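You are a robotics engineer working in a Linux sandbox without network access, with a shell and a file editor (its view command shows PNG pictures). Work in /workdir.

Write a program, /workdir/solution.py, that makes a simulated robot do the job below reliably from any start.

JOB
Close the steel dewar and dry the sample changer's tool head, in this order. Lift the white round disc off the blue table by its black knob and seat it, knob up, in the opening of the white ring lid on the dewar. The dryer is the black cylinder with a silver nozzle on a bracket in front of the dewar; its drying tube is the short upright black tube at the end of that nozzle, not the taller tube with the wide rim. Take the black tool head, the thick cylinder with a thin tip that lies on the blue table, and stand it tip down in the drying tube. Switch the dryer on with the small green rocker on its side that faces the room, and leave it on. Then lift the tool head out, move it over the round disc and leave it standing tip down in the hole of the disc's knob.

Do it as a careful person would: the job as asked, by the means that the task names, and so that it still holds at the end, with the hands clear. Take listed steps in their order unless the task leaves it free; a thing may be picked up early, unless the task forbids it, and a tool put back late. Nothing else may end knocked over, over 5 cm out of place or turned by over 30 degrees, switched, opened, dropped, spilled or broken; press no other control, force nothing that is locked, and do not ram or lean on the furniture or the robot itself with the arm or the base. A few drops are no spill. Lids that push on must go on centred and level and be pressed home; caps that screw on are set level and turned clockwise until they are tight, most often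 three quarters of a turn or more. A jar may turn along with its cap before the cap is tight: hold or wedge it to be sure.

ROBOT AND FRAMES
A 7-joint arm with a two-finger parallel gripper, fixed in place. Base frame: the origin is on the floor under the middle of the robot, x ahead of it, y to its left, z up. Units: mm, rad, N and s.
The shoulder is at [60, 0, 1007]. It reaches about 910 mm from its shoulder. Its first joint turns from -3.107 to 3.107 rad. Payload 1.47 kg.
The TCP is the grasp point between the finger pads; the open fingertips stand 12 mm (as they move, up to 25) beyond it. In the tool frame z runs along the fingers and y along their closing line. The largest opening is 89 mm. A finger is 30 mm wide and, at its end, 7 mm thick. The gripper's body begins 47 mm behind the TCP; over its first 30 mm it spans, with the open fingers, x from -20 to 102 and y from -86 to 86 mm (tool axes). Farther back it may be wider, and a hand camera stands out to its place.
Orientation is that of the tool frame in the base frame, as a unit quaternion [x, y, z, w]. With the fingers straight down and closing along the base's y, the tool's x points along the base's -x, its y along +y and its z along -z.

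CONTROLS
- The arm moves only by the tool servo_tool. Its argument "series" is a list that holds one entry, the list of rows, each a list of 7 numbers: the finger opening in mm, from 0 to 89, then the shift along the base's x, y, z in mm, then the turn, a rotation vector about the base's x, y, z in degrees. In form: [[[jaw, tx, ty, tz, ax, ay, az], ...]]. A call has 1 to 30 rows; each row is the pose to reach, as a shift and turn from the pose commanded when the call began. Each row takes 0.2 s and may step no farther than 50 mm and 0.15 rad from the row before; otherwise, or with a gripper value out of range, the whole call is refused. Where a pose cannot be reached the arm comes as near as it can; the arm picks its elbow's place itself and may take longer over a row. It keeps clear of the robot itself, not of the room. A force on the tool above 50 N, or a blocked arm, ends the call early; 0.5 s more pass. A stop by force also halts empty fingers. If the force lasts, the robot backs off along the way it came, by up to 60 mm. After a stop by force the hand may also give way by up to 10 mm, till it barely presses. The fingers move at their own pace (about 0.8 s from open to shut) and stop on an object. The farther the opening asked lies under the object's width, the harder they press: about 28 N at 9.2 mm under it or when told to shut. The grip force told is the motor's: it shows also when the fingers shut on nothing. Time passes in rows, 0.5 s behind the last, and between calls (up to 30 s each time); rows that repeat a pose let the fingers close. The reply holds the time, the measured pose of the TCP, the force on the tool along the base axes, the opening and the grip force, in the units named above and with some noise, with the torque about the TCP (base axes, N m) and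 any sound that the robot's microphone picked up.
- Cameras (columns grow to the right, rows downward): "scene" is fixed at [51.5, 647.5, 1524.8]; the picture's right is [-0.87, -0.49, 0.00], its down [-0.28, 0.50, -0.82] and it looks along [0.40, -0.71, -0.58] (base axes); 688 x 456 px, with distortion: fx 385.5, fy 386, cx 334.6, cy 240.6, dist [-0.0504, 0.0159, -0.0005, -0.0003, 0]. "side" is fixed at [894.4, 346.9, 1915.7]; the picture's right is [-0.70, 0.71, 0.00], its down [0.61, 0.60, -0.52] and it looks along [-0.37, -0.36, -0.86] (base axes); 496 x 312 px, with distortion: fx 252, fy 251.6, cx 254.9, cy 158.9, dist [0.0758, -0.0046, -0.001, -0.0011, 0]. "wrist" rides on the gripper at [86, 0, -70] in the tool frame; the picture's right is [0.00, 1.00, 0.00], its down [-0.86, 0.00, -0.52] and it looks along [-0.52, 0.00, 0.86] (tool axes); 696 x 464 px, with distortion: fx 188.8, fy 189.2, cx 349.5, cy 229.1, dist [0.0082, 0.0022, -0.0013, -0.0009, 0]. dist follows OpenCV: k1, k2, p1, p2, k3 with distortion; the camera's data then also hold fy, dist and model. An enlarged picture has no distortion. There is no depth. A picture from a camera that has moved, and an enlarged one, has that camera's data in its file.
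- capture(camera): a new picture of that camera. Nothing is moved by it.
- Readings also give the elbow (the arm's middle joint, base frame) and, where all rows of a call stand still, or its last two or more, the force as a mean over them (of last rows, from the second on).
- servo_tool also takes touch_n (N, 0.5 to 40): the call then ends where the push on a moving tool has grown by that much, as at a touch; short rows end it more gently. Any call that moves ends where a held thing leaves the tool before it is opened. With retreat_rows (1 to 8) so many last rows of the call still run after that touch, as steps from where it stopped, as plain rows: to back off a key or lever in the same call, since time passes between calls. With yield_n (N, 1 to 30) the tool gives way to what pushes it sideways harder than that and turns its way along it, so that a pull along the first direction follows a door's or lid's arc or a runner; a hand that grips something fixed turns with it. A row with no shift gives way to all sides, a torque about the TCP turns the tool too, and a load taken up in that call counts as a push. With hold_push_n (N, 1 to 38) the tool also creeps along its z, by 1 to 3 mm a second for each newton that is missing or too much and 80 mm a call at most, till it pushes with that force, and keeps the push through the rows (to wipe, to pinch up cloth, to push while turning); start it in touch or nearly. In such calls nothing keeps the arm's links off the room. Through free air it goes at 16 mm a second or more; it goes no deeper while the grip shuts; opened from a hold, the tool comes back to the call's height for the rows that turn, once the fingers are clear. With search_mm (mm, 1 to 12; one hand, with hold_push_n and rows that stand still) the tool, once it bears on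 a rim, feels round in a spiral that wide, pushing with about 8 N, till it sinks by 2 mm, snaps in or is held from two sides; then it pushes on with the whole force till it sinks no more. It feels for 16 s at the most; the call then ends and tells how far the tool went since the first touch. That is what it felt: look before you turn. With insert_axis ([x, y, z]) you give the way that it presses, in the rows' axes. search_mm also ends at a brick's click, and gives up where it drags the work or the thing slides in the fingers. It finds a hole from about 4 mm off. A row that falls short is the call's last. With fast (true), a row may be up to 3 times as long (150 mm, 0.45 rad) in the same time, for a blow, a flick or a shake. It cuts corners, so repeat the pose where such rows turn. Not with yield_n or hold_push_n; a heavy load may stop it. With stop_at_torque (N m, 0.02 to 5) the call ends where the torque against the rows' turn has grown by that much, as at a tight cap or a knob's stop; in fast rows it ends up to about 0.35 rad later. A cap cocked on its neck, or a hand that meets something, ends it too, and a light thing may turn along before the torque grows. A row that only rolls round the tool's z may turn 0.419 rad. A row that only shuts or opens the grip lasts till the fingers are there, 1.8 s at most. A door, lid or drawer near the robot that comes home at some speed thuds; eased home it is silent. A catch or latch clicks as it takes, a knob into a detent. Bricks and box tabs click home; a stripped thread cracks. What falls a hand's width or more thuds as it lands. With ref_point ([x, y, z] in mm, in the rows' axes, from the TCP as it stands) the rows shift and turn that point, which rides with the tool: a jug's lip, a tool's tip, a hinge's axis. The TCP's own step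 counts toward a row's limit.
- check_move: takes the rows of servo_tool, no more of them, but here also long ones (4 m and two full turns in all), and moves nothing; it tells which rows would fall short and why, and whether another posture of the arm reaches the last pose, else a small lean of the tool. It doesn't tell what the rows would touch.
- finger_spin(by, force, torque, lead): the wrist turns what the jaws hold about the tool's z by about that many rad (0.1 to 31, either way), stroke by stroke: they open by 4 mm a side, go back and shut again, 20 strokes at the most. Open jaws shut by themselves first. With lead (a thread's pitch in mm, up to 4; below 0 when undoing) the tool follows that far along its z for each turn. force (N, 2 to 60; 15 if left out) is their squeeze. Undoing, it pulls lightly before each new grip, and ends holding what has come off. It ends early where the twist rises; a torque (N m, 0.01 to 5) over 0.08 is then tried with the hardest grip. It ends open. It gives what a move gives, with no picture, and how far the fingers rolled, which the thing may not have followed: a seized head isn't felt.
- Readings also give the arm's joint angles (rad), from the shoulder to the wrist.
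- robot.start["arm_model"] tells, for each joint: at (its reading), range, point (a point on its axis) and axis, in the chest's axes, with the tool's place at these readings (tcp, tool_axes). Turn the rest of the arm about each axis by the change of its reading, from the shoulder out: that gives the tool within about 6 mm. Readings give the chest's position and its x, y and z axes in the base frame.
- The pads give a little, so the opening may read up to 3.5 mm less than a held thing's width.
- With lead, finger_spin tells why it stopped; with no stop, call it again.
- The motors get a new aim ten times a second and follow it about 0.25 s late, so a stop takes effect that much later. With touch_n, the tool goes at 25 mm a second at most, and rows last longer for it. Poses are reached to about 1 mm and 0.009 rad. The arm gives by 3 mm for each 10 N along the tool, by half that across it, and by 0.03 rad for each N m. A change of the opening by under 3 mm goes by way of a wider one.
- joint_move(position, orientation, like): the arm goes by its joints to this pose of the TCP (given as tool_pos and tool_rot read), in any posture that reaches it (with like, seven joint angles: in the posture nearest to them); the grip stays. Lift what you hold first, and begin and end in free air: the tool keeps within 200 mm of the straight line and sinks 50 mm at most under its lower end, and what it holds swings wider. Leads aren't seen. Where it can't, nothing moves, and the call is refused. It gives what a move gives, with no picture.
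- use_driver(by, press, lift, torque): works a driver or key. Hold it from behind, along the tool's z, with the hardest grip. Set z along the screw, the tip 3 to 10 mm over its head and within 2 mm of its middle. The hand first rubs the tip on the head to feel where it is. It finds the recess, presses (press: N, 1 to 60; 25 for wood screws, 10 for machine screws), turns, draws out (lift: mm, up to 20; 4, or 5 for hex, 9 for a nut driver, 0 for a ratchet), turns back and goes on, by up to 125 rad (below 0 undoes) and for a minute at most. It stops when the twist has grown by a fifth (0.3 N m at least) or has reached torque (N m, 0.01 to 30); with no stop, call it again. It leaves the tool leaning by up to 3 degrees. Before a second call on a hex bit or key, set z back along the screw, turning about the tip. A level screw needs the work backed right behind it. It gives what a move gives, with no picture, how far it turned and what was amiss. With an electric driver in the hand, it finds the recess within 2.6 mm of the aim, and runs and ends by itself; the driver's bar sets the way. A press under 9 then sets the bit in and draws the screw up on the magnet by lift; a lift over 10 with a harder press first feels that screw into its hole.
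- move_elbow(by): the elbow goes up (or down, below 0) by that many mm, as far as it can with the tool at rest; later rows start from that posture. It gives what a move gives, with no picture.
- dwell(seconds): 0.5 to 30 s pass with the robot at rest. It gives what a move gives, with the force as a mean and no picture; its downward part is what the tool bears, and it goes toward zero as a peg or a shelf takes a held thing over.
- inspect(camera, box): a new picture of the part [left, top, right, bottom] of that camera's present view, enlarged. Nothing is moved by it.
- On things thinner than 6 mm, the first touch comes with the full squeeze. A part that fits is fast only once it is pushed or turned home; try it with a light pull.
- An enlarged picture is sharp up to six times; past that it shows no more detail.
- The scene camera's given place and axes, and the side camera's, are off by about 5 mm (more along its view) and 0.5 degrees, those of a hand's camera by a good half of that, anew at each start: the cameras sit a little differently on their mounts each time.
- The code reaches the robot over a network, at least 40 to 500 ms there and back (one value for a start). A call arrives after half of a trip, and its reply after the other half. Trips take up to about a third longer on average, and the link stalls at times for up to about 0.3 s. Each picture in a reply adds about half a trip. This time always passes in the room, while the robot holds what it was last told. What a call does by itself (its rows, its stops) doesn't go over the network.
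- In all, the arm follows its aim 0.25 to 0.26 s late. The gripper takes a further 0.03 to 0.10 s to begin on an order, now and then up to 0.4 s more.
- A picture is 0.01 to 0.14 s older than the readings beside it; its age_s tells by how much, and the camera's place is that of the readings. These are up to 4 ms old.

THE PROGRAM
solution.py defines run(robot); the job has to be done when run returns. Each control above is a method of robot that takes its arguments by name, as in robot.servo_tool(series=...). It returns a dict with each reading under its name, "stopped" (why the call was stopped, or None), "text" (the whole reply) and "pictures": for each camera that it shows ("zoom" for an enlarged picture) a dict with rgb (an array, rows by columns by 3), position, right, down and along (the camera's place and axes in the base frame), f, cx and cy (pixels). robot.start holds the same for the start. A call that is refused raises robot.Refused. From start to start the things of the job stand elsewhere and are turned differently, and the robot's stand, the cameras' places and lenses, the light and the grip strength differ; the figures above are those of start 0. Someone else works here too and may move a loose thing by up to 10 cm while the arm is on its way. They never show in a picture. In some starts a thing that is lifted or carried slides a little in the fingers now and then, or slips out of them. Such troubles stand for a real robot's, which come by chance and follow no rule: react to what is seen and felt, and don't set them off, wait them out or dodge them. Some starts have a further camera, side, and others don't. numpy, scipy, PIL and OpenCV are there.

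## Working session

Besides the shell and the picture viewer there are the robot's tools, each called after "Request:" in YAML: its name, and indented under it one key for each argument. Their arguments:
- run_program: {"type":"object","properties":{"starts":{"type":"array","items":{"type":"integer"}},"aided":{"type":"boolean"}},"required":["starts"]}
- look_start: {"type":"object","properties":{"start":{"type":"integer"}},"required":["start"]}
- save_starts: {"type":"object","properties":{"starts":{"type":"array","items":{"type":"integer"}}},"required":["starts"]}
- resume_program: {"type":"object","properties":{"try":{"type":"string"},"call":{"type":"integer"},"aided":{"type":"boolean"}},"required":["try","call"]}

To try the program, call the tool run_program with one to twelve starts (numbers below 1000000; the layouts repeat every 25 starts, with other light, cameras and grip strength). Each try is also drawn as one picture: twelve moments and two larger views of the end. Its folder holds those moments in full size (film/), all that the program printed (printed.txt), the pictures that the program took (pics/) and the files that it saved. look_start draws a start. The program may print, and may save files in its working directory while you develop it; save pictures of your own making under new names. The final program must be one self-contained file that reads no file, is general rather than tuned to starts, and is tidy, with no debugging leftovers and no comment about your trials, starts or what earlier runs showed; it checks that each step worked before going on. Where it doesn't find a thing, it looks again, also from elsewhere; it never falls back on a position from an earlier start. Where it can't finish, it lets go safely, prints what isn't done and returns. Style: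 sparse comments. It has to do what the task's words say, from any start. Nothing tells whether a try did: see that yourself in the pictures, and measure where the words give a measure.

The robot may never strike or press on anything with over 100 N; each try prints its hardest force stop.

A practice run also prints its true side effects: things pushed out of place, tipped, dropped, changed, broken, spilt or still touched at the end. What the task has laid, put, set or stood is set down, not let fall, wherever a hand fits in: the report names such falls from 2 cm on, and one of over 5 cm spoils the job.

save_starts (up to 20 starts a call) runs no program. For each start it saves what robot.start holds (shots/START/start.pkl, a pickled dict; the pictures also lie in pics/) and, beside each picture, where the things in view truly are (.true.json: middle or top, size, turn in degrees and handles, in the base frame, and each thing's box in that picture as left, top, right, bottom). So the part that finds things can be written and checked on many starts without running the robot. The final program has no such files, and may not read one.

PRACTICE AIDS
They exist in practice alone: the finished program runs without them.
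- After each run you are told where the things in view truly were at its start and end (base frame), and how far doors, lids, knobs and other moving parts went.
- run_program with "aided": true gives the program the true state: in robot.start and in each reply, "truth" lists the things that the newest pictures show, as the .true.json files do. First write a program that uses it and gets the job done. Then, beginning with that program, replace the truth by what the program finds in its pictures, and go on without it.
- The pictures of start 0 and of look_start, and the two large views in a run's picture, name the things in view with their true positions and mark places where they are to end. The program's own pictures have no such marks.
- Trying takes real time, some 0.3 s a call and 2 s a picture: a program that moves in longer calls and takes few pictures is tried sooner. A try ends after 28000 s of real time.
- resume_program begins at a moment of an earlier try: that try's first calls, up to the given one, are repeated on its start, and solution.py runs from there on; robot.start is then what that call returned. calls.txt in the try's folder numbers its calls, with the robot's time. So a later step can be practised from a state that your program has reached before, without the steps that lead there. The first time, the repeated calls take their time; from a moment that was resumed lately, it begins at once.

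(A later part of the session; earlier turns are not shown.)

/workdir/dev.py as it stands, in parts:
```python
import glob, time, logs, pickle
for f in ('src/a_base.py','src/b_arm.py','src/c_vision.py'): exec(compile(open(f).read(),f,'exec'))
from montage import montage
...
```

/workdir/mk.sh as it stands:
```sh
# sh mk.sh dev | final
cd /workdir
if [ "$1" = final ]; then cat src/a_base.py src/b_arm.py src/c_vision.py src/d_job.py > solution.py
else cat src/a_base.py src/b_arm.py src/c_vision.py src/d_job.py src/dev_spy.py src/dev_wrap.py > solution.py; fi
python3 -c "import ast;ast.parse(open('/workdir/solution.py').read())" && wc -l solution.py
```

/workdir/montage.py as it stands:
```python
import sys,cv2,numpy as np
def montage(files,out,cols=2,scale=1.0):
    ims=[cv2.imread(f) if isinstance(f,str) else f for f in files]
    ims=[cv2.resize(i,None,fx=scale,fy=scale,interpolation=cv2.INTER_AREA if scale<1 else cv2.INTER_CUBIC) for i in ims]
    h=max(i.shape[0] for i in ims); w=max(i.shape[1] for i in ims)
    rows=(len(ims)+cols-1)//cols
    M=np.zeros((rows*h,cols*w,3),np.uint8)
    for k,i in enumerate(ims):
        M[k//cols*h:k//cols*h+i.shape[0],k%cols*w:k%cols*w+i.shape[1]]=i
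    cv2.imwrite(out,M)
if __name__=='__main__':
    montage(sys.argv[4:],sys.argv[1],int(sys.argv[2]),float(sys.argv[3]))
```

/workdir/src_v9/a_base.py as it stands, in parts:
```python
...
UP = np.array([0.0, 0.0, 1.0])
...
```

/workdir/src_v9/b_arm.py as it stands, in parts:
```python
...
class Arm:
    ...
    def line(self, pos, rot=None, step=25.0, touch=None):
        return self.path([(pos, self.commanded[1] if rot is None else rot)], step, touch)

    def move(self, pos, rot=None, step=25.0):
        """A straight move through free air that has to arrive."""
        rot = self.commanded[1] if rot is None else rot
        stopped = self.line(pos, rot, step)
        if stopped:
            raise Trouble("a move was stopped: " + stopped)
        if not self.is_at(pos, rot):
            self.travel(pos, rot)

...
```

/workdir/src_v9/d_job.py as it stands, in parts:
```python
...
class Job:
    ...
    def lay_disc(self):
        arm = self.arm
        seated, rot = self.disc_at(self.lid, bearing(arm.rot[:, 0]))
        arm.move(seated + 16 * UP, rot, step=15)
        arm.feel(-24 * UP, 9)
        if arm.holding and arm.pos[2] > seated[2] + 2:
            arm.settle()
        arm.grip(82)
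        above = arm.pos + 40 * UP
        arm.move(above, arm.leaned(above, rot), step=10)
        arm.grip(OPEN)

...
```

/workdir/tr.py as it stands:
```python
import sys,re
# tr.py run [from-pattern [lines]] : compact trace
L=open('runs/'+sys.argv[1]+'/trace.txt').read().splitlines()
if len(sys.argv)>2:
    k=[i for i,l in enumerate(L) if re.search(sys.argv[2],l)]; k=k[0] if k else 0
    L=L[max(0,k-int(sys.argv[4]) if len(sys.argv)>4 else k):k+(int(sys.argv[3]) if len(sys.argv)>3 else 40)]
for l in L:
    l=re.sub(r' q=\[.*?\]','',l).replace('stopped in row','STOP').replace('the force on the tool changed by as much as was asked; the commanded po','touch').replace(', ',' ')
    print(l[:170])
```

```bash
cd /workdir; python3 tr.py 073_start88 '>> carry_disc' 85 6 | cut -c1-150 | sed 's/| tool head.*//' | grep -v "^>> locate"
```

```text
#49 inspect measure-disc | round disc [609.0 170.0 815.0] t0 y-169.0 
      BEST measure q=0.76 [609.2 169.9 800.2] tilt 0.4 az 128
#50 servo t=89 p=[609.5 170.2 823.5] F=[-1.5 -1.9 3.0] o=80.2  
#51 servo t=90 p=[610.1 170.7 826.4] F=[-1.2 0.4 6.0] o=70.9  
#52 servo t=93 p=[611.5 170.9 858.5] F=[-0.3 1.0 -3.0] o=70.9  
#53 dwell t=94 p=[611.1 170.7 857.7] F=[-0.3 1.1 -2.9] o=70.9  
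>> carry_disc
#54 servo t=100 p=[645.4 113.1 856.9] F=[0.0 0.0 -2.6] o=70.9  
#55 dwell t=101 p=[645.3 112.9 857.1] F=[0.7 0.2 -2.6] o=70.9  
#56 servo t=107 p=[645.9 112.4 1029.2] F=[0.6 0.1 -3.0] o=70.9  
#57 dwell t=108 p=[645.5 112.3 1029.6] F=[0.1 0.0 -2.4] o=70.9  
#58 servo t=112 p=[634.0 -114.0 1047.6] F=[0.2 0.1 -3.4] o=70.9  
#59 dwell t=113 p=[633.9 -113.9 1047.6] F=[0.3 -0.7 -2.9] o=70.9  
>> lay_disc
#60 servo t=117 p=[627.3 -204.4 1057.3] F=[-17.4 21.1 10.4] o=63.2  
#61 joint t=119 p=[627.2 -204.6 1053.7] F=[-15.7 21.4 5.7] o=64.8  
#62 servo t=120 p=[628.3 -204.6 1052.8] F=[-4.4 4.9 2.4] o=65.1 STOP 1: the held thing left the tool; the commanded pose is now the measured one 
!! seat_disc after call 62: the arm fell short of a pose
>> recover
#63 dwell t=122 p=[628.3 -204.3 1052.4] F=[-3.0 4.6 2.0] o=65.1  
>> seat_disc
#64 servo t=123 p=[628.1 -204.2 1053.6] F=[-2.5 2.6 0.7] o=64.5 STOP 2: touchs 
#65 servo t=125 p=[628.3 -204.4 1054.7] F=[-0.1 -0.6 0.1] o=88.4  
!! seat_disc after call 65: the knob slid in the fingers
>> recover
#66 dwell t=127 p=[628.3 -204.4 1054.6] F=[0.0 -0.2 -0.5] o=88.4  
#67 servo t=128 p=[628.3 -204.4 1054.6] F=[-0.4 0.1 0.0] o=88.4  
#68 servo t=129 p=[630.9 -207.7 1103.4] F=[0.6 0.6 0.2] o=88.4  
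#69 servo t=130 p=[630.9 -207.6 1102.9] F=[0.1 0.5 0.5] o=88.4  
>> seat_disc
>> take_disc
#70 servo t=134 p=[547.4 -178.2 1158.8] F=[-0.3 0.4 0.1] o=88.4  
#71 joint t=136 p=[539.2 -183.8 1214.1] F=[0.4 0.6 -0.2] o=88.4  
#72 capture locate | round disc [629.0 -198.0 1031.0] t8 y80.0 
#73 inspect measure-disc | round disc [629.0 -198.0 1031.0] t8 y80.0 
      BEST measure q=0.94 [628.6 -196.1 1014.7] tilt 8.2 az -85
#74 joint t=142 p=[572.1 -179.7 1128.4] F=[-0.8 0.4 0.6] o=88.4  
#75 servo t=143 p=[572.2 -179.6 1128.3] F=[1.3 0.4 0.5] o=79.6  
#76 inspect measure-disc | round disc [629.0 -198.0 1031.0] t8 y80.0 
      BEST measure q=0.95 [628.7 -196.1 1014.0] tilt 7.7 az -88
#77 servo t=146 p=[599.8 -189.9 1084.2] F=[0.5 -0.6 0.2] o=79.6  
#78 servo t=148 p=[628.2 -199.6 1066.1] F=[-0.2 0.5 -0.5] o=79.6  
#79 servo t=151 p=[628.9 -198.8 1038.9] F=[-1.1 0.1 0.6] o=79.6 STOP 12: touch 
#80 inspect measure-disc | round disc [629.0 -198.0 1031.0] t8 y80.0 
      BEST measure q=0.60 [628.6 -196.3 1016.0] tilt 8.8 az -82
#81 servo t=152 p=[629.1 -199.2 1038.6] F=[-1.0 0.7 3.7] o=80.1  
#82 servo t=153 p=[628.9 -200.0 1041.7] F=[-0.9 -0.5 5.9] o=70.9  
#83 servo t=156 p=[629.3 -200.9 1073.7] F=[0.2 -0.3 -3.9] o=70.9  
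#84 dwell t=157 p=[629.4 -200.7 1073.7] F=[0.3 -0.3 -2.7] o=70.9  
>> lay_disc
#85 servo t=158 p=[628.5 -220.0 1050.0] F=[0.3 0.1 -2.5] o=70.9  
#86 servo t=161 p=[629.2 -219.5 1034.6] F=[-0.3 0.2 -2.2] o=70.9 STOP 11: touch 
#87 servo t=162 p=[629.3 -218.6 1035.0] F=[-0.1 0.0 -0.4] o=82.3  
#88 servo t=165 p=[629.1 -218.7 1074.7] F=[0.4 0.5 0.0] o=82.3  
#89 servo t=166 p=[629.1 -218.7 1074.7] F=[0.0 0.1 0.1] o=88.8  
#90 servo t=169 p=[572.2 -196.9 1159.9] F=[-0.3 0.1 1.0] o=88.8  
#91 joint t=171 p=[563.7 -193.7 1151.5] F=[0.5 -0.3 -0.3] o=88.8  
#92 inspect measure-disc | round disc [629.0 -220.0 1023.0] t0 y80.0 
      BEST measure q=0.95 [629.3 -219.9 1008.0] tilt 0.2 az 16
>> stand_tool
>> take_lying_tool
#93 joint t=174 p=[634.8 58.9 1134.5] F=[0.4 0.4 0.4] o=88.8  
#94 joint t=175 p=[577.3 329.7 1114.0] F=[-0.6 0.8 -0.7] o=88.8  
#95 capture locate | round disc [629.0 -220.0 1023.0] t0 y80.0 
#96 inspect measure-head | round disc [629.0 -220.0 1023.0] t0 y80.0 
      BEST measure q=0.85 [642.1 445.8 815.5] tilt 83.0 az 32
#97 joint t=185 p=[540.8 379.9 1160.7] F=[0.0 1.0 -0.5] o=88.8  
#98 servo t=188 p=[564.6 397.4 929.7] F=[0.6 -0.6 -0.3] o=88.8  
#99 inspect measure-head | round disc [629.0 -220.0 1023.0] t0 y80.0 
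      BEST measure q=0.75 [642.0 446.1 815.7] tilt 82.9 az 32
#100 servo t=189 p=[573.6 402.9 887.5] F=[-0.4 0.4 -0.6] o=88.8  
#101 servo t=192 p=[584.4 409.6 829.6] F=[0.7 -0.6 -0.6] o=88.8  
#102 inspect measure-head | round disc [629.0 -220.0 1023.0] t0 y80.0 
      BEST measure q=0.78 [641.7 445.9 815.6] tilt 82.9 az 32
#103 servo t=194 p=[584.2 409.5 829.3] F=[0.8 0.6 0.5] o=29.1  
#104 servo t=195 p=[584.0 409.1 837.8] F=[0.2 -0.5 -4.7] o=29.1  
#105 dwell t=197 p=[583.9 409.1 837.5] F=[0.2 0.8 -4.2] o=29.1  
>> roll_tool
#106 servo t=199 p=[642.8 396.1 844.9] F=[0.3 0.8 -3.9] o=29.1  
#107 dwell t=200 p=[643.8 395.6 845.5] F=[-0.5 -0.5 -4.4] o=29.1  
#108 inspect held_tool | round disc [629.0 -220.0 1023.0] t0 y80.0 
      BEST held_tool q=1.00 [62.7 0.3 30.0] tilt 71.3 az 0
      BEST held_tool q=1.00 [62.7 0.3 30.0] tilt 71.4 az 0
      BEST held_tool q=1.00 [62.7 0.3 30.0] tilt 71.4 az 0
      BEST held_tool q=1.00 [62.7 0.3 30.1] tilt 71.4 az 0
#109 joint t=207 p=[643.9 395.9 854.0] F=[0.1 0.4 -3.8] o=29.1  
#110 servo t=211 p=[644.6 397.2 973.7] F=[0.1 0.1 -4.3] o=29.1  
>> carry_tool
#111 servo t=212 p=[644.9 396.8 1013.6] F=[0.6 -0.4 -5.0] o=29.1  
```

```bash
cd /workdir; grep -l "passed its limit" runs/0[5-7]*/trace.txt | while read f; do echo $f $(grep -o "passed its limit at [0-9]* N" $f | tr '\n' ' ' | sed 's/passed its limit at//g') $(grep -B40 "passed its limit" $f | grep '^>>' | tail -1); done; ls -d runs/05[4-9]* runs/06* runs/07* | wc -l; grep -h '^!! seat_disc' runs/05[8-9]*/trace.txt runs/06*/trace.txt runs/07*/trace.txt | sed 's/after call [0-9]*//' | cut -c1-90 | sort | uniq -c
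```

```text
runs/051_start6/trace.txt 55 N 57 N >> locate
runs/053_start13/trace.txt 62 N 59 N >> locate
runs/053_start17/trace.txt 65 N >> locate
runs/053_start2/trace.txt 65 N 50 N >> locate
runs/053_start7/trace.txt 62 N >> locate
runs/054_start2/trace.txt 50 N >> locate
runs/073_start77/trace.txt 57 N >> carry_disc
80
      1 !! seat_disc : a move was stopped: stopped in row 10: the held thing left the tool; the co
      1 !! seat_disc : a move was stopped: stopped in row 13: the held thing left the tool; the co
      1 !! seat_disc : a move was stopped: stopped in row 16: the held thing left the tool; the co
      1 !! seat_disc : a move was stopped: stopped in row 5: the held thing left the tool; the com
      1 !! seat_disc : a move was stopped: stopped in row 6: the held thing left the tool; the com
      1 !! seat_disc : a move was stopped: stopped in row 8: the held thing left the tool; the com
      1 !! seat_disc : the arm fell short of a pose
      1 !! seat_disc : the disc did not get over the flange
     10 !! seat_disc : the knob is not between the fingers
     10 !! seat_disc : the knob slid in the fingers
```

```bash
cd /workdir; python3 - <<'E'
s=open('src/b_arm.py').read()
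s=s.replace("""    def move(self, pos, rot=None, step=25.0):""","""    def move(self, pos, rot=None, step=25.0, touch=None):""").replace("stopped = self.line(pos, rot, step)\n","stopped = self.line(pos, rot, step, touch)\n")
open('src/b_arm.py','w').write(s)
s=open('src/d_job.py').read()
old="arm.move(seated + 16 * UP, rot, step=15)"
assert old in s
open('src/d_job.py','w').write(s.replace(old,"arm.move(seated + 16 * UP, rot, step=5, touch=6)"))
E
diff -r src src_v9; grep -h -A3 "^>> lay_disc" runs/073*/trace.txt | grep -v "^>>" | grep -v "^--" | sed 's/ q=\[.*\]//' | cut -c1-100 | head -9
```

```text
diff -r src/b_arm.py src_v9/b_arm.py
108c108
<     def move(self, pos, rot=None, step=25.0, touch=None):
---
>     def move(self, pos, rot=None, step=25.0):
111c111
<         stopped = self.line(pos, rot, step, touch)
---
>         stopped = self.line(pos, rot, step)
diff -r src/d_job.py src_v9/d_job.py
158c158
<         arm.move(seated + 16 * UP, rot, step=5, touch=6)
---
>         arm.move(seated + 16 * UP, rot, step=15)
#40 servo t=84 p=[678.3, -218.0, 1050.4] F=[-0.2, -0.3, -1.1] o=70.7  
#41 servo t=86 p=[677.9, -218.0, 1035.1] F=[2.3, -0.3, -0.7] o=70.7 stopped in row 12: the force on 
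#42 servo t=88 p=[678.0, -218.0, 1035.1] F=[0.4, 0.3, -0.7] o=81.7  
#40 servo t=77 p=[679.7, -168.2, 1051.4] F=[-1.5, 1.0, -1.8] o=70.6  
#41 servo t=80 p=[678.1, -168.6, 1038.9] F=[2.2, -1.8, -1.3] o=70.6 stopped in row 11: the force on 
#42 servo t=97 p=[678.2, -169.4, 1034.6] F=[1.6, -0.3, 7.0] o=70.6  
#77 servo t=130 p=[528.7, 290.5, 1048.1] F=[-0.8, -0.8, -2.8] o=71.0  
#78 servo t=133 p=[528.6, 290.8, 1034.7] F=[0.2, -1.2, -0.6] o=71.0 stopped in row 13: the force on 
#79 servo t=134 p=[528.7, 290.9, 1034.7] F=[-0.3, -0.2, 0.4] o=82.3  
```

```bash
cd /workdir; sh mk.sh final; awk 'length>120{print FILENAME": "FNR": "length}' solution.py; python3 -m pyflakes solution.py 2>&1 | head; grep -n -i -E "open\(|pickle|truth|trace|debug|start [0-9]|run [0-9]|trial" solution.py; grep -n "#" solution.py | cut -c1-160
```

```text
991 solution.py
python3.13: No module named pyflakes
14:TABLE, SEAT, MOUTH = 800.0, 1008.0, 926.5  # heights of the table, the seat in the lid and the tube's mouth
15:CLEAR, CARRY = 1160.0, 1200.0  # heights at which the empty hand and the hand with the tool head cross the station
16:DISC_TOP, KNOB_TOP = 8.0, 31.0  # above the disc's underside
17:KNOB_GRIP = 68.5  # a smaller opening means that the fingers have left the knob's foot
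18:# The disc's way from beside the flange onto the lid: distance from the lid's middle, height and pitch.
20:TIP, NECK = 45.0, -67.0  # the tool head's tip and the grip under its collar, along its axis from its shoulder
21:SLANT = 70.0  # between the fingers and the held tool head, whose tip is on the camera's side
22:CAMERA_CORNER = np.array([108.0, 0.0, -85.0])  # in the tool frame
97:        self.low[5] = -0.1  # the wrist bends one way only, so it never has to flip over
452:    sketch: Shape  # a few edges, for searching wide pictures
454:    step: float  # of that search
455:    span: tuple  # levels along the axis, and the radius round them, that a close-up has to show
460:# Origins: the seat in the lid, the underside of the disc, the tube's mouth, the shoulder behind the tool's tip.
609:        self.knob_side = 0  # a second grip on the knob comes from another side
610:        self.view_offsets = cycle((0, 25, -30))  # and a second look at the held tool head from another place
612:        self.tool_hole = None  # the hole in which the tool head may be standing
613:        self.taken_at = None  # the hand's pose when it shut on what it holds
614:        self.disc_axis = None  # of the held disc, in the tool frame
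818:        tilt = min(SLANT, 6 + angle(tool.axis, self.facing_hole(hole)[:, 2]))  # keeps the camera off the lid
```

Request:
run_program:
  starts: [1000,2102,3204,4306,5408,6510,7612,8714,9816,10918,11020,12122]
  aided: false

```text
start 1000: the program ran to its end; ended at 362 s after 158 calls; force stops 0; side effects: none; picture: runs/074_start1000/film.png
truly, at the start (base frame, mm): round disc middle [680.0, 203.0, 815.0], turned 91.0 degrees; ring lid seat top [679.0, -218.0, 1008.0], turned -90.0 degrees; tool head middle [652.0, 422.0, 825.0], turned -90.0 degrees; drying tube top [435.0, -603.0, 882.0], turned -90.0 degrees; disc port top [680.0, 203.0, 786.0], turned 91.0 degrees
truly, at the end (base frame, mm): round disc middle [678.0, -216.0, 1023.0], turned -24.0 degrees; ring lid seat top [678.0, -216.0, 1008.0], turned -91.0 degrees; tool head middle [671.0, -217.0, 1086.0], turned 11.0 degrees; drying tube top [435.0, -603.0, 882.0], turned -90.0 degrees; disc port top [678.0, -216.0, 994.0], turned -24.0 degrees; ring lid middle [678.0, -216.0, 1005.0], turned -91.0 degrees; blue sample puck middle [715.0, -284.0, 862.0], turned -90.0 degrees; cream cable tag middle [668.0, -54.0, 834.0], turned to -0.0 degrees (shut -70.0, open 70.0); yellow cable tag middle [681.0, -48.0, 825.0], turned to 0.0 degrees (shut -70.0, open 70.0)
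truly, parts that move: cream cable tag turns from -70 (shut) to 70 (open) degrees: -0 at the start, -0 to -0 on the way, -0 at the end; yellow cable tag turns from -70 (shut) to 70 (open) degrees: 0 at the start, 0 to 0 on the way, 0 at the end; dryer switch turns from 12 (shut) to -12 (open) degrees: 12 at the start, -12 to 12 on the way, -12 at the end; red stop button slides from 0 (shut) to 5 (open) mm: 0 at the start, 0 to 0 on the way, 0 at the end; left mirror knob turns from -150 (shut) to 150 (open) degrees: 0 at the start, 0 to 0 on the way, 0 at the end; right mirror knob turns from -150 (shut) to 150 (open) degrees: 40 at the start, 40 to 40 on the way, 40 at the end; goniometer turntable turns from -16 (shut) to 16 (open) degrees: 0 at the start, 0 to 0 on the way, 0 at the end; scan button slides from 0 (shut) to 3 (open) mm: -0 at the start, -0 to -0 on the way, -0 at the end
Trying to seat the disc in the lid: a move was stopped: stopped in row 7: the held thing left the tool; the commanded pose is now the measured one.
The dewar is closed, the dryer is on and the tool head stands in the disc's knob.

start 2102: the program ran to its end; ended at 300 s after 150 calls; force stops 0; side effects: none; picture: runs/074_start2102/film.png
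truly, at the start (base frame, mm): round disc middle [288.0, 515.0, 815.0], turned -36.0 degrees; ring lid seat top [528.0, 291.0, 1008.0], turned -45.0 degrees; tool head middle [56.0, 724.0, 825.0], turned -45.0 degrees; drying tube top [628.0, -154.0, 882.0], turned -45.0 degrees; disc port top [288.0, 515.0, 786.0], turned -36.0 degrees; ring lid middle [528.0, 291.0, 1005.0], turned -45.0 degrees
truly, at the end (base frame, mm): round disc middle [530.0, 293.0, 1023.0], turned -128.0 degrees; ring lid seat top [530.0, 293.0, 1008.0], turned -45.0 degrees; tool head middle [525.0, 286.0, 1086.0], turned 63.0 degrees; drying tube top [628.0, -154.0, 882.0], turned -45.0 degrees; disc port top [530.0, 293.0, 994.0], turned -128.0 degrees; ring lid middle [530.0, 293.0, 1005.0], turned -45.0 degrees; yellow cable tag middle [409.0, 413.0, 825.0], turned to 0.0 degrees (shut -70.0, open 70.0)
truly, parts that move: yellow cable tag turns from -70 (shut) to 70 (open) degrees: 0 at the start, 0 to 0 on the way, 0 at the end; dryer switch turns from 12 (shut) to -12 (open) degrees: 12 at the start, -12 to 12 on the way, -12 at the end; red stop button slides from 0 (shut) to 5 (open) mm: 0 at the start, 0 to 0 on the way, 0 at the end; right mirror knob turns from -150 (shut) to 150 (open) degrees: 40 at the start, 40 to 40 on the way, 40 at the end; left mirror knob turns from -150 (shut) to 150 (open) degrees: 0 at the start, 0 to 0 on the way, 0 at the end; cream cable tag turns from -70 (shut) to 70 (open) degrees: -0 at the start, -0 to -0 on the way, -0 at the end; goniometer turntable turns from -16 (shut) to 16 (open) degrees: 0 at the start, 0 to 0 on the way, 0 at the end; scan button slides from 0 (shut) to 3 (open) mm: -0 at the start, -0 to -0 on the way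, -0 at the end
Trying to stand the tool head in the knob: the tool head's tip missed the hole.
The dewar is closed, the dryer is on and the tool head stands in the disc's knob.

start 3204: the program ran to its end; ended at 572 s after 253 calls; force stops 0; side effects: none; picture: runs/074_start3204/film.png
truly, at the start (base frame, mm): round disc middle [242.0, 647.0, 815.0], turned -149.0 degrees; ring lid seat top [528.0, 362.0, 1008.0], turned -45.0 degrees; tool head middle [56.0, 795.0, 825.0], turned -45.0 degrees; drying tube top [628.0, -84.0, 882.0], turned -45.0 degrees; dryer switch middle [491.0, 0.0, 863.0], turned to 12.0 degrees (shut 12.0, open -12.0); disc port top [242.0, 647.0, 786.0], turned -149.0 degrees
truly, at the end (base frame, mm): round disc middle [528.0, 361.0, 1023.0], turned 23.0 degrees; ring lid seat top [528.0, 362.0, 1008.0], turned -45.0 degrees; tool head middle [523.0, 355.0, 1086.0], turned 54.0 degrees; drying tube top [628.0, -84.0, 882.0], turned -45.0 degrees; dryer switch middle [491.0, 0.0, 863.0], turned to -12.0 degrees (shut 12.0, open -12.0); disc port top [528.0, 361.0, 994.0], turned 23.0 degrees; ring lid middle [528.0, 362.0, 1005.0], turned -45.0 degrees; blue sample puck middle [600.0, 340.0, 862.0], turned -45.0 degrees
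truly, parts that move: dryer switch turns from 12 (shut) to -12 (open) degrees: 12 at the start, -12 to 12 on the way, -12 at the end; red stop button slides from 0 (shut) to 5 (open) mm: 0 at the start, 0 to 0 on the way, 0 at the end; right mirror knob turns from -150 (shut) to 150 (open) degrees: 40 at the start, 40 to 40 on the way, 40 at the end; left mirror knob turns from -150 (shut) to 150 (open) degrees: 0 at the start, 0 to 0 on the way, 0 at the end; cream cable tag turns from -70 (shut) to 70 (open) degrees: -0 at the start, -0 to -0 on the way, -0 at the end; yellow cable tag turns from -70 (shut) to 70 (open) degrees: 0 at the start, 0 to 0 on the way, 0 at the end; goniometer turntable turns from -16 (shut) to 16 (open) degrees: 0 at the start, 0 to 0 on the way, 0 at the end; scan button slides from 0 (shut) to 3 (open) mm: -0 at the start, -0 to -0 on the way, -0 at the end
Trying to seat the disc in the lid: a move was stopped: stopped in row 5: the held thing left the tool; the commanded pose is now the measured one.
Trying to seat the disc in the lid: the disc did not get over the flange.
Trying to stand the tool head in the drying tube: the tool head does not stand upright in the hole.
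Trying to stand the tool head in the drying tube: the tool head does not stand upright in the hole.
The dewar is closed, the dryer is on and the tool head stands in the disc's knob.

start 4306: the program ran to its end; ended at 279 s after 136 calls; force stops 0; side effects: none; picture: runs/074_start4306/film.png
truly, at the start (base frame, mm): round disc middle [284.0, 627.0, 815.0], turned -123.0 degrees; ring lid seat top [563.0, 326.0, 1008.0], turned -45.0 degrees; tool head middle [91.0, 760.0, 825.0], turned -45.0 degrees; drying tube top [664.0, -119.0, 882.0], turned -45.0 degrees; disc port top [284.0, 627.0, 786.0], turned -123.0 degrees; ring lid middle [563.0, 326.0, 1005.0], turned -45.0 degrees
truly, at the end (base frame, mm): round disc middle [563.0, 326.0, 1023.0], turned 147.0 degrees; ring lid seat top [563.0, 326.0, 1008.0], turned -45.0 degrees; tool head middle [560.0, 321.0, 1086.0], turned 65.0 degrees; drying tube top [664.0, -119.0, 882.0], turned -45.0 degrees; disc port top [563.0, 326.0, 994.0], turned 147.0 degrees; ring lid middle [563.0, 326.0, 1005.0], turned -45.0 degrees; blue sample puck middle [636.0, 305.0, 862.0], turned -45.0 degrees
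truly, parts that move: yellow cable tag turns from -70 (shut) to 70 (open) degrees: 0 at the start, 0 to 0 on the way, 0 at the end; dryer switch turns from 12 (shut) to -12 (open) degrees: 12 at the start, -12 to 12 on the way, -12 at the end; red stop button slides from 0 (shut) to 5 (open) mm: 0 at the start, 0 to 0 on the way, 0 at the end; goniometer turntable turns from -16 (shut) to 16 (open) degrees: 0 at the start, 0 to 0 on the way, 0 at the end; cream cable tag turns from -70 (shut) to 70 (open) degrees: -0 at the start, -0 to -0 on the way, -0 at the end; right mirror knob turns from -150 (shut) to 150 (open) degrees: 40 at the start, 40 to 40 on the way, 40 at the end; left mirror knob turns from -150 (shut) to 150 (open) degrees: 0 at the start, 0 to 0 on the way, 0 at the end; scan button slides from 0 (shut) to 3 (open) mm: -0 at the start, -0 to -0 on the way, -0 at the end
The dewar is closed, the dryer is on and the tool head stands in the disc's knob.

start 5408: the program ran to its end; ended at 281 s after 138 calls; force stops 0; side effects: none; picture: runs/074_start5408/film.png
truly, at the start (base frame, mm): round disc middle [478.0, 50.0, 815.0], turned 24.0 degrees; ring lid seat top [479.0, -318.0, 1008.0], turned -90.0 degrees; tool head middle [452.0, 322.0, 825.0], turned -90.0 degrees; drying tube top [235.0, -703.0, 882.0], turned -90.0 degrees; dryer switch middle [197.0, -547.0, 863.0], turned to 12.0 degrees (shut 12.0, open -12.0); disc port top [478.0, 50.0, 786.0], turned 24.0 degrees; ring lid middle [479.0, -318.0, 1005.0], turned -90.0 degrees
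truly, at the end (base frame, mm): round disc middle [478.0, -318.0, 1023.0], turned -66.0 degrees; ring lid seat top [479.0, -318.0, 1008.0], turned -90.0 degrees; tool head middle [472.0, -318.0, 1086.0], turned -6.0 degrees; drying tube top [235.0, -703.0, 882.0], turned -90.0 degrees; disc port top [478.0, -318.0, 994.0], turned -66.0 degrees; ring lid middle [479.0, -318.0, 1005.0], turned -90.0 degrees; yellow cable tag middle [481.0, -148.0, 825.0], turned to 0.0 degrees (shut -70.0, open 70.0); small spot lamp middle [698.0, -115.0, 943.0], turned -90.0 degrees
truly, parts that move: dryer switch turns from 12 (shut) to -12 (open) degrees: 12 at the start, -12 to 12 on the way, -12 at the end; yellow cable tag turns from -70 (shut) to 70 (open) degrees: 0 at the start, 0 to 0 on the way, 0 at the end; red stop button slides from 0 (shut) to 5 (open) mm: 0 at the start, 0 to 0 on the way, 0 at the end; right mirror knob turns from -150 (shut) to 150 (open) degrees: 40 at the start, 40 to 40 on the way, 40 at the end; goniometer turntable turns from -16 (shut) to 16 (open) degrees: 0 at the start, 0 to 0 on the way, 0 at the end; left mirror knob turns from -150 (shut) to 150 (open) degrees: 0 at the start, 0 to 0 on the way, 0 at the end; cream cable tag turns from -70 (shut) to 70 (open) degrees: -0 at the start, -0 to -0 on the way, -0 at the end; scan button slides from 0 (shut) to 3 (open) mm: -0 at the start, -0 to -0 on the way, -0 at the end
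The dewar is closed, the dryer is on and the tool head stands in the disc's knob.

start 6510: the program ran to its end; ended at 356 s after 165 calls; force stops 0; side effects: none; picture: runs/074_start6510/film.png
truly, at the start (base frame, mm): round disc middle [679.0, 184.0, 815.0], turned 111.0 degrees; ring lid seat top [679.0, -168.0, 1008.0], turned -90.0 degrees; tool head middle [652.0, 472.0, 825.0], turned -90.0 degrees; drying tube top [435.0, -554.0, 882.0], turned -90.0 degrees; dryer switch middle [397.0, -398.0, 863.0], turned to 12.0 degrees (shut 12.0, open -12.0); disc port top [679.0, 184.0, 786.0], turned 111.0 degrees
truly, at the end (base frame, mm): round disc middle [680.0, -167.0, 1023.0], turned 22.0 degrees; ring lid seat top [681.0, -167.0, 1008.0], turned -90.0 degrees; tool head middle [674.0, -169.0, 1086.0], turned 16.0 degrees; drying tube top [435.0, -554.0, 882.0], turned -90.0 degrees; dryer switch middle [397.0, -398.0, 863.0], turned to -12.0 degrees (shut 12.0, open -12.0); disc port top [680.0, -167.0, 994.0], turned 22.0 degrees; ring lid middle [681.0, -167.0, 1005.0], turned -90.0 degrees; cream cable tag middle [668.0, -4.0, 834.0], turned to -0.0 degrees (shut -70.0, open 70.0); yellow cable tag middle [681.0, 2.0, 825.0], turned to 0.0 degrees (shut -70.0, open 70.0)
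truly, parts that move: dryer switch turns from 12 (shut) to -12 (open) degrees: 12 at the start, -12 to 12 on the way, -12 at the end; cream cable tag turns from -70 (shut) to 70 (open) degrees: -0 at the start, -0 to -0 on the way, -0 at the end; yellow cable tag turns from -70 (shut) to 70 (open) degrees: 0 at the start, 0 to 0 on the way, 0 at the end; red stop button slides from 0 (shut) to 5 (open) mm: 0 at the start, 0 to 0 on the way, 0 at the end; right mirror knob turns from -150 (shut) to 150 (open) degrees: 40 at the start, 40 to 40 on the way, 40 at the end; left mirror knob turns from -150 (shut) to 150 (open) degrees: 0 at the start, 0 to 0 on the way, 0 at the end; goniometer turntable turns from -16 (shut) to 16 (open) degrees: 0 at the start, 0 to 0 on the way, 0 at the end; scan button slides from 0 (shut) to 3 (open) mm: -0 at the start, -0 to -0 on the way, -0 at the end
Trying to seat the disc in the lid: the knob is not between the fingers.
Trying to stand the tool head in the knob: the tool head's tip missed the hole.
The dewar is closed, the dryer is on and the tool head stands in the disc's knob.

start 7612: the program ran to its end; ended at 289 s after 137 calls; force stops 0; side effects: none; picture: runs/074_start7612/film.png
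truly, at the start (base frame, mm): round disc middle [677.0, 153.0, 815.0], turned -31.0 degrees; ring lid seat top [679.0, -218.0, 1008.0], turned -90.0 degrees; tool head middle [652.0, 422.0, 825.0], turned -90.0 degrees; drying tube top [435.0, -604.0, 882.0], turned -90.0 degrees; dryer switch middle [397.0, -448.0, 863.0], turned to 12.0 degrees (shut 12.0, open -12.0); disc port top [677.0, 153.0, 786.0], turned -31.0 degrees
truly, at the end (base frame, mm): round disc middle [676.0, -219.0, 1023.0], turned -121.0 degrees; ring lid seat top [677.0, -219.0, 1008.0], turned -90.0 degrees; tool head middle [669.0, -221.0, 1086.0], turned 11.0 degrees; drying tube top [435.0, -604.0, 882.0], turned -90.0 degrees; dryer switch middle [397.0, -448.0, 863.0], turned to -12.0 degrees (shut 12.0, open -12.0); disc port top [676.0, -219.0, 994.0], turned -121.0 degrees; ring lid middle [677.0, -219.0, 1005.0], turned -90.0 degrees; blue sample puck middle [715.0, -284.0, 862.0], turned -90.0 degrees; cream cable tag middle [668.0, -54.0, 834.0], turned to -0.0 degrees (shut -70.0, open 70.0); yellow cable tag middle [681.0, -48.0, 825.0], turned to 0.0 degrees (shut -70.0, open 70.0)
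truly, parts that move: dryer switch turns from 12 (shut) to -12 (open) degrees: 12 at the start, -12 to 12 on the way, -12 at the end; cream cable tag turns from -70 (shut) to 70 (open) degrees: -0 at the start, -0 to -0 on the way, -0 at the end; yellow cable tag turns from -70 (shut) to 70 (open) degrees: 0 at the start, 0 to 0 on the way, 0 at the end; red stop button slides from 0 (shut) to 5 (open) mm: 0 at the start, 0 to 0 on the way, 0 at the end; right mirror knob turns from -150 (shut) to 150 (open) degrees: 40 at the start, 40 to 40 on the way, 40 at the end; left mirror knob turns from -150 (shut) to 150 (open) degrees: 0 at the start, 0 to 0 on the way, 0 at the end; goniometer turntable turns from -16 (shut) to 16 (open) degrees: 0 at the start, 0 to 0 on the way, 0 at the end; scan button slides from 0 (shut) to 3 (open) mm: -0 at the start, -0 to -0 on the way, -0 at the end
The dewar is closed, the dryer is on and the tool head stands in the disc's knob.

start 8714: the program ran to its end; ended at 303 s after 139 calls; force stops 0; side effects: none; picture: runs/074_start8714/film.png
truly, at the start (base frame, mm): round disc middle [244.0, 559.0, 815.0], turned 22.0 degrees; ring lid seat top [528.0, 291.0, 1008.0], turned -45.0 degrees; tool head middle [56.0, 724.0, 825.0], turned -45.0 degrees; drying tube top [628.0, -154.0, 882.0], turned -45.0 degrees; disc port top [244.0, 559.0, 786.0], turned 22.0 degrees
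truly, at the end (base frame, mm): round disc middle [528.0, 290.0, 1023.0], turned -70.0 degrees; ring lid seat top [528.0, 291.0, 1008.0], turned -45.0 degrees; tool head middle [525.0, 284.0, 1086.0], turned 63.0 degrees; drying tube top [628.0, -154.0, 882.0], turned -45.0 degrees; disc port top [528.0, 290.0, 994.0], turned -70.0 degrees; ring lid middle [528.0, 291.0, 1005.0], turned -45.0 degrees; blue sample puck middle [600.0, 270.0, 862.0], turned -45.0 degrees
truly, parts that move: yellow cable tag turns from -70 (shut) to 70 (open) degrees: 0 at the start, 0 to 0 on the way, 0 at the end; dryer switch turns from 12 (shut) to -12 (open) degrees: 12 at the start, -12 to 12 on the way, -12 at the end; red stop button slides from 0 (shut) to 5 (open) mm: 0 at the start, 0 to 0 on the way, 0 at the end; right mirror knob turns from -150 (shut) to 150 (open) degrees: 40 at the start, 40 to 40 on the way, 40 at the end; left mirror knob turns from -150 (shut) to 150 (open) degrees: 0 at the start, 0 to 0 on the way, 0 at the end; cream cable tag turns from -70 (shut) to 70 (open) degrees: -0 at the start, -0 to -0 on the way, -0 at the end; goniometer turntable turns from -16 (shut) to 16 (open) degrees: 0 at the start, 0 to 0 on the way, 0 at the end; scan button slides from 0 (shut) to 3 (open) mm: -0 at the start, -0 to -0 on the way, -0 at the end
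The dewar is closed, the dryer is on and the tool head stands in the disc's knob.

start 9816: the program ran to its end; ended at 348 s after 173 calls; force stops 0; side effects: none; picture: runs/074_start9816/film.png
truly, at the start (base frame, mm): round disc middle [266.0, 649.0, 815.0], turned 132.0 degrees; ring lid seat top [528.0, 362.0, 1008.0], turned -45.0 degrees; tool head middle [56.0, 795.0, 825.0], turned -45.0 degrees; drying tube top [628.0, -84.0, 882.0], turned -45.0 degrees; disc port top [266.0, 649.0, 786.0], turned 132.0 degrees; ring lid middle [528.0, 362.0, 1005.0], turned -45.0 degrees
truly, at the end (base frame, mm): round disc middle [528.0, 362.0, 1023.0], turned 100.0 degrees; ring lid seat top [528.0, 362.0, 1008.0], turned -45.0 degrees; tool head middle [525.0, 355.0, 1086.0], turned 70.0 degrees; drying tube top [628.0, -84.0, 882.0], turned -45.0 degrees; disc port top [528.0, 362.0, 994.0], turned 100.0 degrees; ring lid middle [528.0, 362.0, 1005.0], turned -45.0 degrees; blue sample puck middle [600.0, 340.0, 862.0], turned -45.0 degrees
truly, parts that move: dryer switch turns from 12 (shut) to -12 (open) degrees: 12 at the start, -12 to 12 on the way, -12 at the end; red stop button slides from 0 (shut) to 5 (open) mm: 0 at the start, 0 to 0 on the way, 0 at the end; right mirror knob turns from -150 (shut) to 150 (open) degrees: 40 at the start, 40 to 40 on the way, 40 at the end; left mirror knob turns from -150 (shut) to 150 (open) degrees: 0 at the start, 0 to 0 on the way, 0 at the end; goniometer turntable turns from -16 (shut) to 16 (open) degrees: 0 at the start, 0 to 0 on the way, 0 at the end; scan button slides from 0 (shut) to 3 (open) mm: -0 at the start, -0 to -0 on the way, -0 at the end
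Trying to seat the disc in the lid: the knob is not between the fingers.
Trying to seat the disc in the lid: the knob slid in the fingers.
The dewar is closed, the dryer is on and the tool head stands in the disc's knob.

start 10918: the program ran to its end; ended at 326 s after 136 calls; force stops 0; side effects: none; picture: runs/074_start10918/film.png
truly, at the start (base frame, mm): round disc middle [225.0, 636.0, 815.0], turned -118.0 degrees; ring lid seat top [528.0, 361.0, 1008.0], turned -45.0 degrees; tool head middle [56.0, 795.0, 825.0], turned -45.0 degrees; drying tube top [628.0, -84.0, 882.0], turned -45.0 degrees; disc port top [225.0, 636.0, 786.0], turned -118.0 degrees; ring lid middle [528.0, 361.0, 1005.0], turned -45.0 degrees
truly, at the end (base frame, mm): round disc middle [528.0, 361.0, 1023.0], turned 149.0 degrees; ring lid seat top [528.0, 361.0, 1008.0], turned -45.0 degrees; tool head middle [524.0, 354.0, 1086.0], turned 70.0 degrees; drying tube top [628.0, -84.0, 882.0], turned -45.0 degrees; disc port top [528.0, 361.0, 994.0], turned 149.0 degrees; ring lid middle [528.0, 361.0, 1005.0], turned -45.0 degrees
truly, parts that move: dryer switch turns from 12 (shut) to -12 (open) degrees: 12 at the start, -12 to 12 on the way, -12 at the end; red stop button slides from 0 (shut) to 5 (open) mm: 0 at the start, 0 to 0 on the way, 0 at the end; right mirror knob turns from -150 (shut) to 150 (open) degrees: 40 at the start, 40 to 40 on the way, 40 at the end; left mirror knob turns from -150 (shut) to 150 (open) degrees: 0 at the start, 0 to 0 on the way, 0 at the end; cream cable tag turns from -70 (shut) to 70 (open) degrees: -0 at the start, -0 to -0 on the way, -0 at the end; yellow cable tag turns from -70 (shut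) to 70 (open) degrees: 0 at the start, 0 to 0 on the way, 0 at the end; goniometer turntable turns from -16 (shut) to 16 (open) degrees: 0 at the start, 0 to 0 on the way, 0 at the end; scan button slides from 0 (shut) to 3 (open) mm: -0 at the start, -0 to -0 on the way, -0 at the end
The dewar is closed, the dryer is on and the tool head stands in the disc's knob.

start 11020: the program ran to its end; ended at 298 s after 136 calls; force stops 0; side effects: none; picture: runs/074_start11020/film.png
truly, at the start (base frame, mm): round disc middle [396.0, 528.0, 815.0], turned -51.0 degrees; ring lid seat top [599.0, 291.0, 1008.0], turned -45.0 degrees; tool head middle [127.0, 724.0, 825.0], turned -45.0 degrees; drying tube top [699.0, -154.0, 882.0], turned -45.0 degrees; disc port top [396.0, 528.0, 786.0], turned -51.0 degrees; ring lid middle [599.0, 291.0, 1005.0], turned -45.0 degrees
truly, at the end (base frame, mm): round disc middle [599.0, 290.0, 1023.0], turned -139.0 degrees; ring lid seat top [599.0, 291.0, 1008.0], turned -45.0 degrees; tool head middle [595.0, 283.0, 1086.0], turned 60.0 degrees; drying tube top [699.0, -154.0, 882.0], turned -45.0 degrees; disc port top [599.0, 290.0, 994.0], turned -139.0 degrees; ring lid middle [599.0, 291.0, 1005.0], turned -45.0 degrees
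truly, parts that move: dryer switch turns from 12 (shut) to -12 (open) degrees: 12 at the start, -12 to 12 on the way, -12 at the end; red stop button slides from 0 (shut) to 5 (open) mm: 0 at the start, 0 to 0 on the way, 0 at the end; right mirror knob turns from -150 (shut) to 150 (open) degrees: 40 at the start, 40 to 40 on the way, 40 at the end; left mirror knob turns from -150 (shut) to 150 (open) degrees: 0 at the start, 0 to 0 on the way, 0 at the end; yellow cable tag turns from -70 (shut) to 70 (open) degrees: 0 at the start, 0 to 0 on the way, 0 at the end; cream cable tag turns from -70 (shut) to 70 (open) degrees: -0 at the start, -0 to -0 on the way, -0 at the end; goniometer turntable turns from -16 (shut) to 16 (open) degrees: 0 at the start, 0 to 0 on the way, 0 at the end; scan button slides from 0 (shut) to 3 (open) mm: -0 at the start, -0 to -0 on the way, -0 at the end
The dewar is closed, the dryer is on and the tool head stands in the disc's knob.

start 12122: the program ran to its end; ended at 285 s after 139 calls; force stops 0; side effects: none; picture: runs/074_start12122/film.png
truly, at the start (base frame, mm): round disc middle [255.0, 583.0, 815.0], turned -31.0 degrees; ring lid seat top [528.0, 291.0, 1008.0], turned -45.0 degrees; tool head middle [56.0, 724.0, 825.0], turned -45.0 degrees; drying tube top [628.0, -154.0, 882.0], turned -45.0 degrees; disc port top [255.0, 583.0, 786.0], turned -31.0 degrees; ring lid middle [528.0, 291.0, 1005.0], turned -45.0 degrees
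truly, at the end (base frame, mm): round disc middle [529.0, 292.0, 1023.0], turned -120.0 degrees; ring lid seat top [530.0, 292.0, 1008.0], turned -46.0 degrees; tool head middle [527.0, 286.0, 1086.0], turned 63.0 degrees; drying tube top [628.0, -154.0, 882.0], turned -45.0 degrees; disc port top [529.0, 292.0, 994.0], turned -120.0 degrees; ring lid middle [530.0, 292.0, 1005.0], turned -46.0 degrees
truly, parts that move: dryer switch turns from 12 (shut) to -12 (open) degrees: 12 at the start, -12 to 12 on the way, -12 at the end; red stop button slides from 0 (shut) to 5 (open) mm: 0 at the start, 0 to 0 on the way, 0 at the end; goniometer turntable turns from -16 (shut) to 16 (open) degrees: 0 at the start, 0 to 0 on the way, 0 at the end; right mirror knob turns from -150 (shut) to 150 (open) degrees: 40 at the start, 40 to 40 on the way, 40 at the end; left mirror knob turns from -150 (shut) to 150 (open) degrees: 0 at the start, 0 to 0 on the way, 0 at the end; yellow cable tag turns from -70 (shut) to 70 (open) degrees: 0 at the start, 0 to 0 on the way, 0 at the end; scan button slides from 0 (shut) to 3 (open) mm: -0 at the start, -0 to -0 on the way, -0 at the end
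The dewar is closed, the dryer is on and the tool head stands in the disc's knob.
```

View /workdir/runs/074_start3204/film.png

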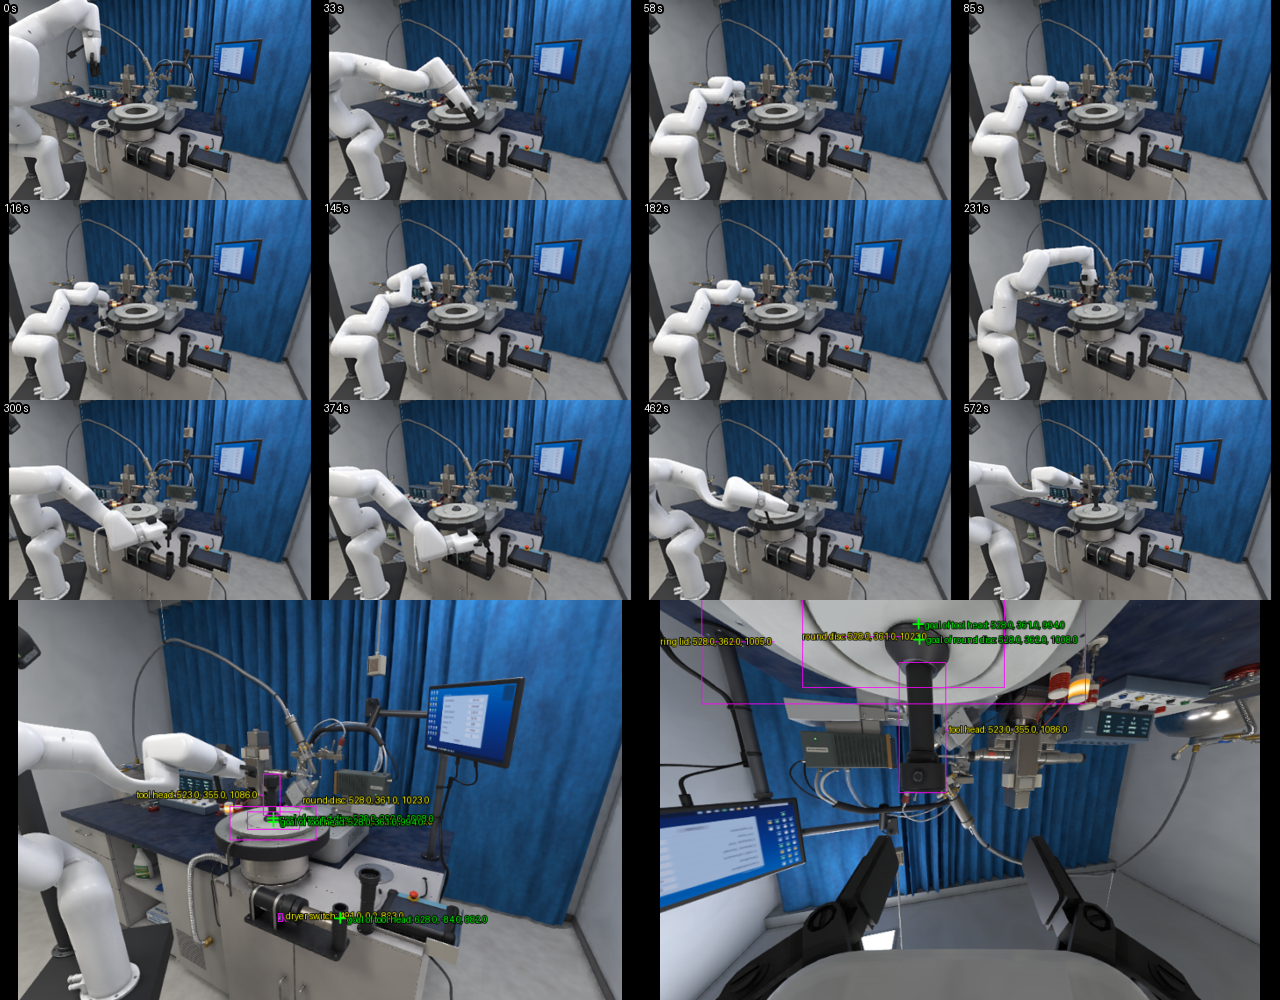

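```bash
cd /workdir; cp solution.py solution_v10.py; cp -r src src_v10; ls runs/074_start3204 runs/074_start3204/film; ls runs/074_start3204/pics | wc -l; ls runs/074_start3204/pics | grep png | tr '\n' ' '
```

```text
runs/074_start3204:
calls.txt
film
film.png
pics
printed.txt
solution.py

runs/074_start3204/film:
00_0s.png
01_33s.png
02_58s.png
03_85s.png
04_116s.png
05_145s.png
06_182s.png
07_231s.png
08_300s.png
09_374s.png
10_462s.png
11_572s.png
124
000_scene.png 000_side.png 000_wrist.png 003_wrist.png 004_zoom.png 006_zoom.png 009_zoom.png 011_zoom.png 014_zoom.png 017_wrist.png 018_zoom.png 020_zoom.png 025_wrist.png 026_zoom.png 031_zoom.png 037_zoom.png 052_wrist.png 053_zoom.png 058_zoom.png 063_zoom.png 083_wrist.png 085_zoom.png 086_zoom.png 087_zoom.png 088_zoom.png 089_zoom.png 090_zoom.png 091_zoom.png 092_zoom.png 095_wrist.png 096_zoom.png 101_zoom.png 106_zoom.png 128_zoom.png 130_wrist.png 131_zoom.png 135_zoom.png 138_zoom.png 145_zoom.png 156_zoom.png 159_zoom.png 162_zoom.png 173_zoom.png 180_zoom.png 191_zoom.png 195_zoom.png 198_zoom.png 209_zoom.png 215_zoom.png 226_zoom.png 229_zoom.png 233_zoom.png 243_zoom.png 249_zoom.png 251_zoom.png 253_zoom.png 257_zoom.png 266_zoom.png 278_zoom.png 282_zoom.png 285_zoom.png 295_zoom.png 
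```

```bash
cd /workdir/runs/074_start3204/pics; python3 /workdir/montage.py /workdir/v/m.png 5 0.45 156_zoom.png 162_zoom.png 173_zoom.png 180_zoom.png 191_zoom.png 198_zoom.png 209_zoom.png 215_zoom.png 226_zoom.png 243_zoom.png
```

```text
(no output)
```

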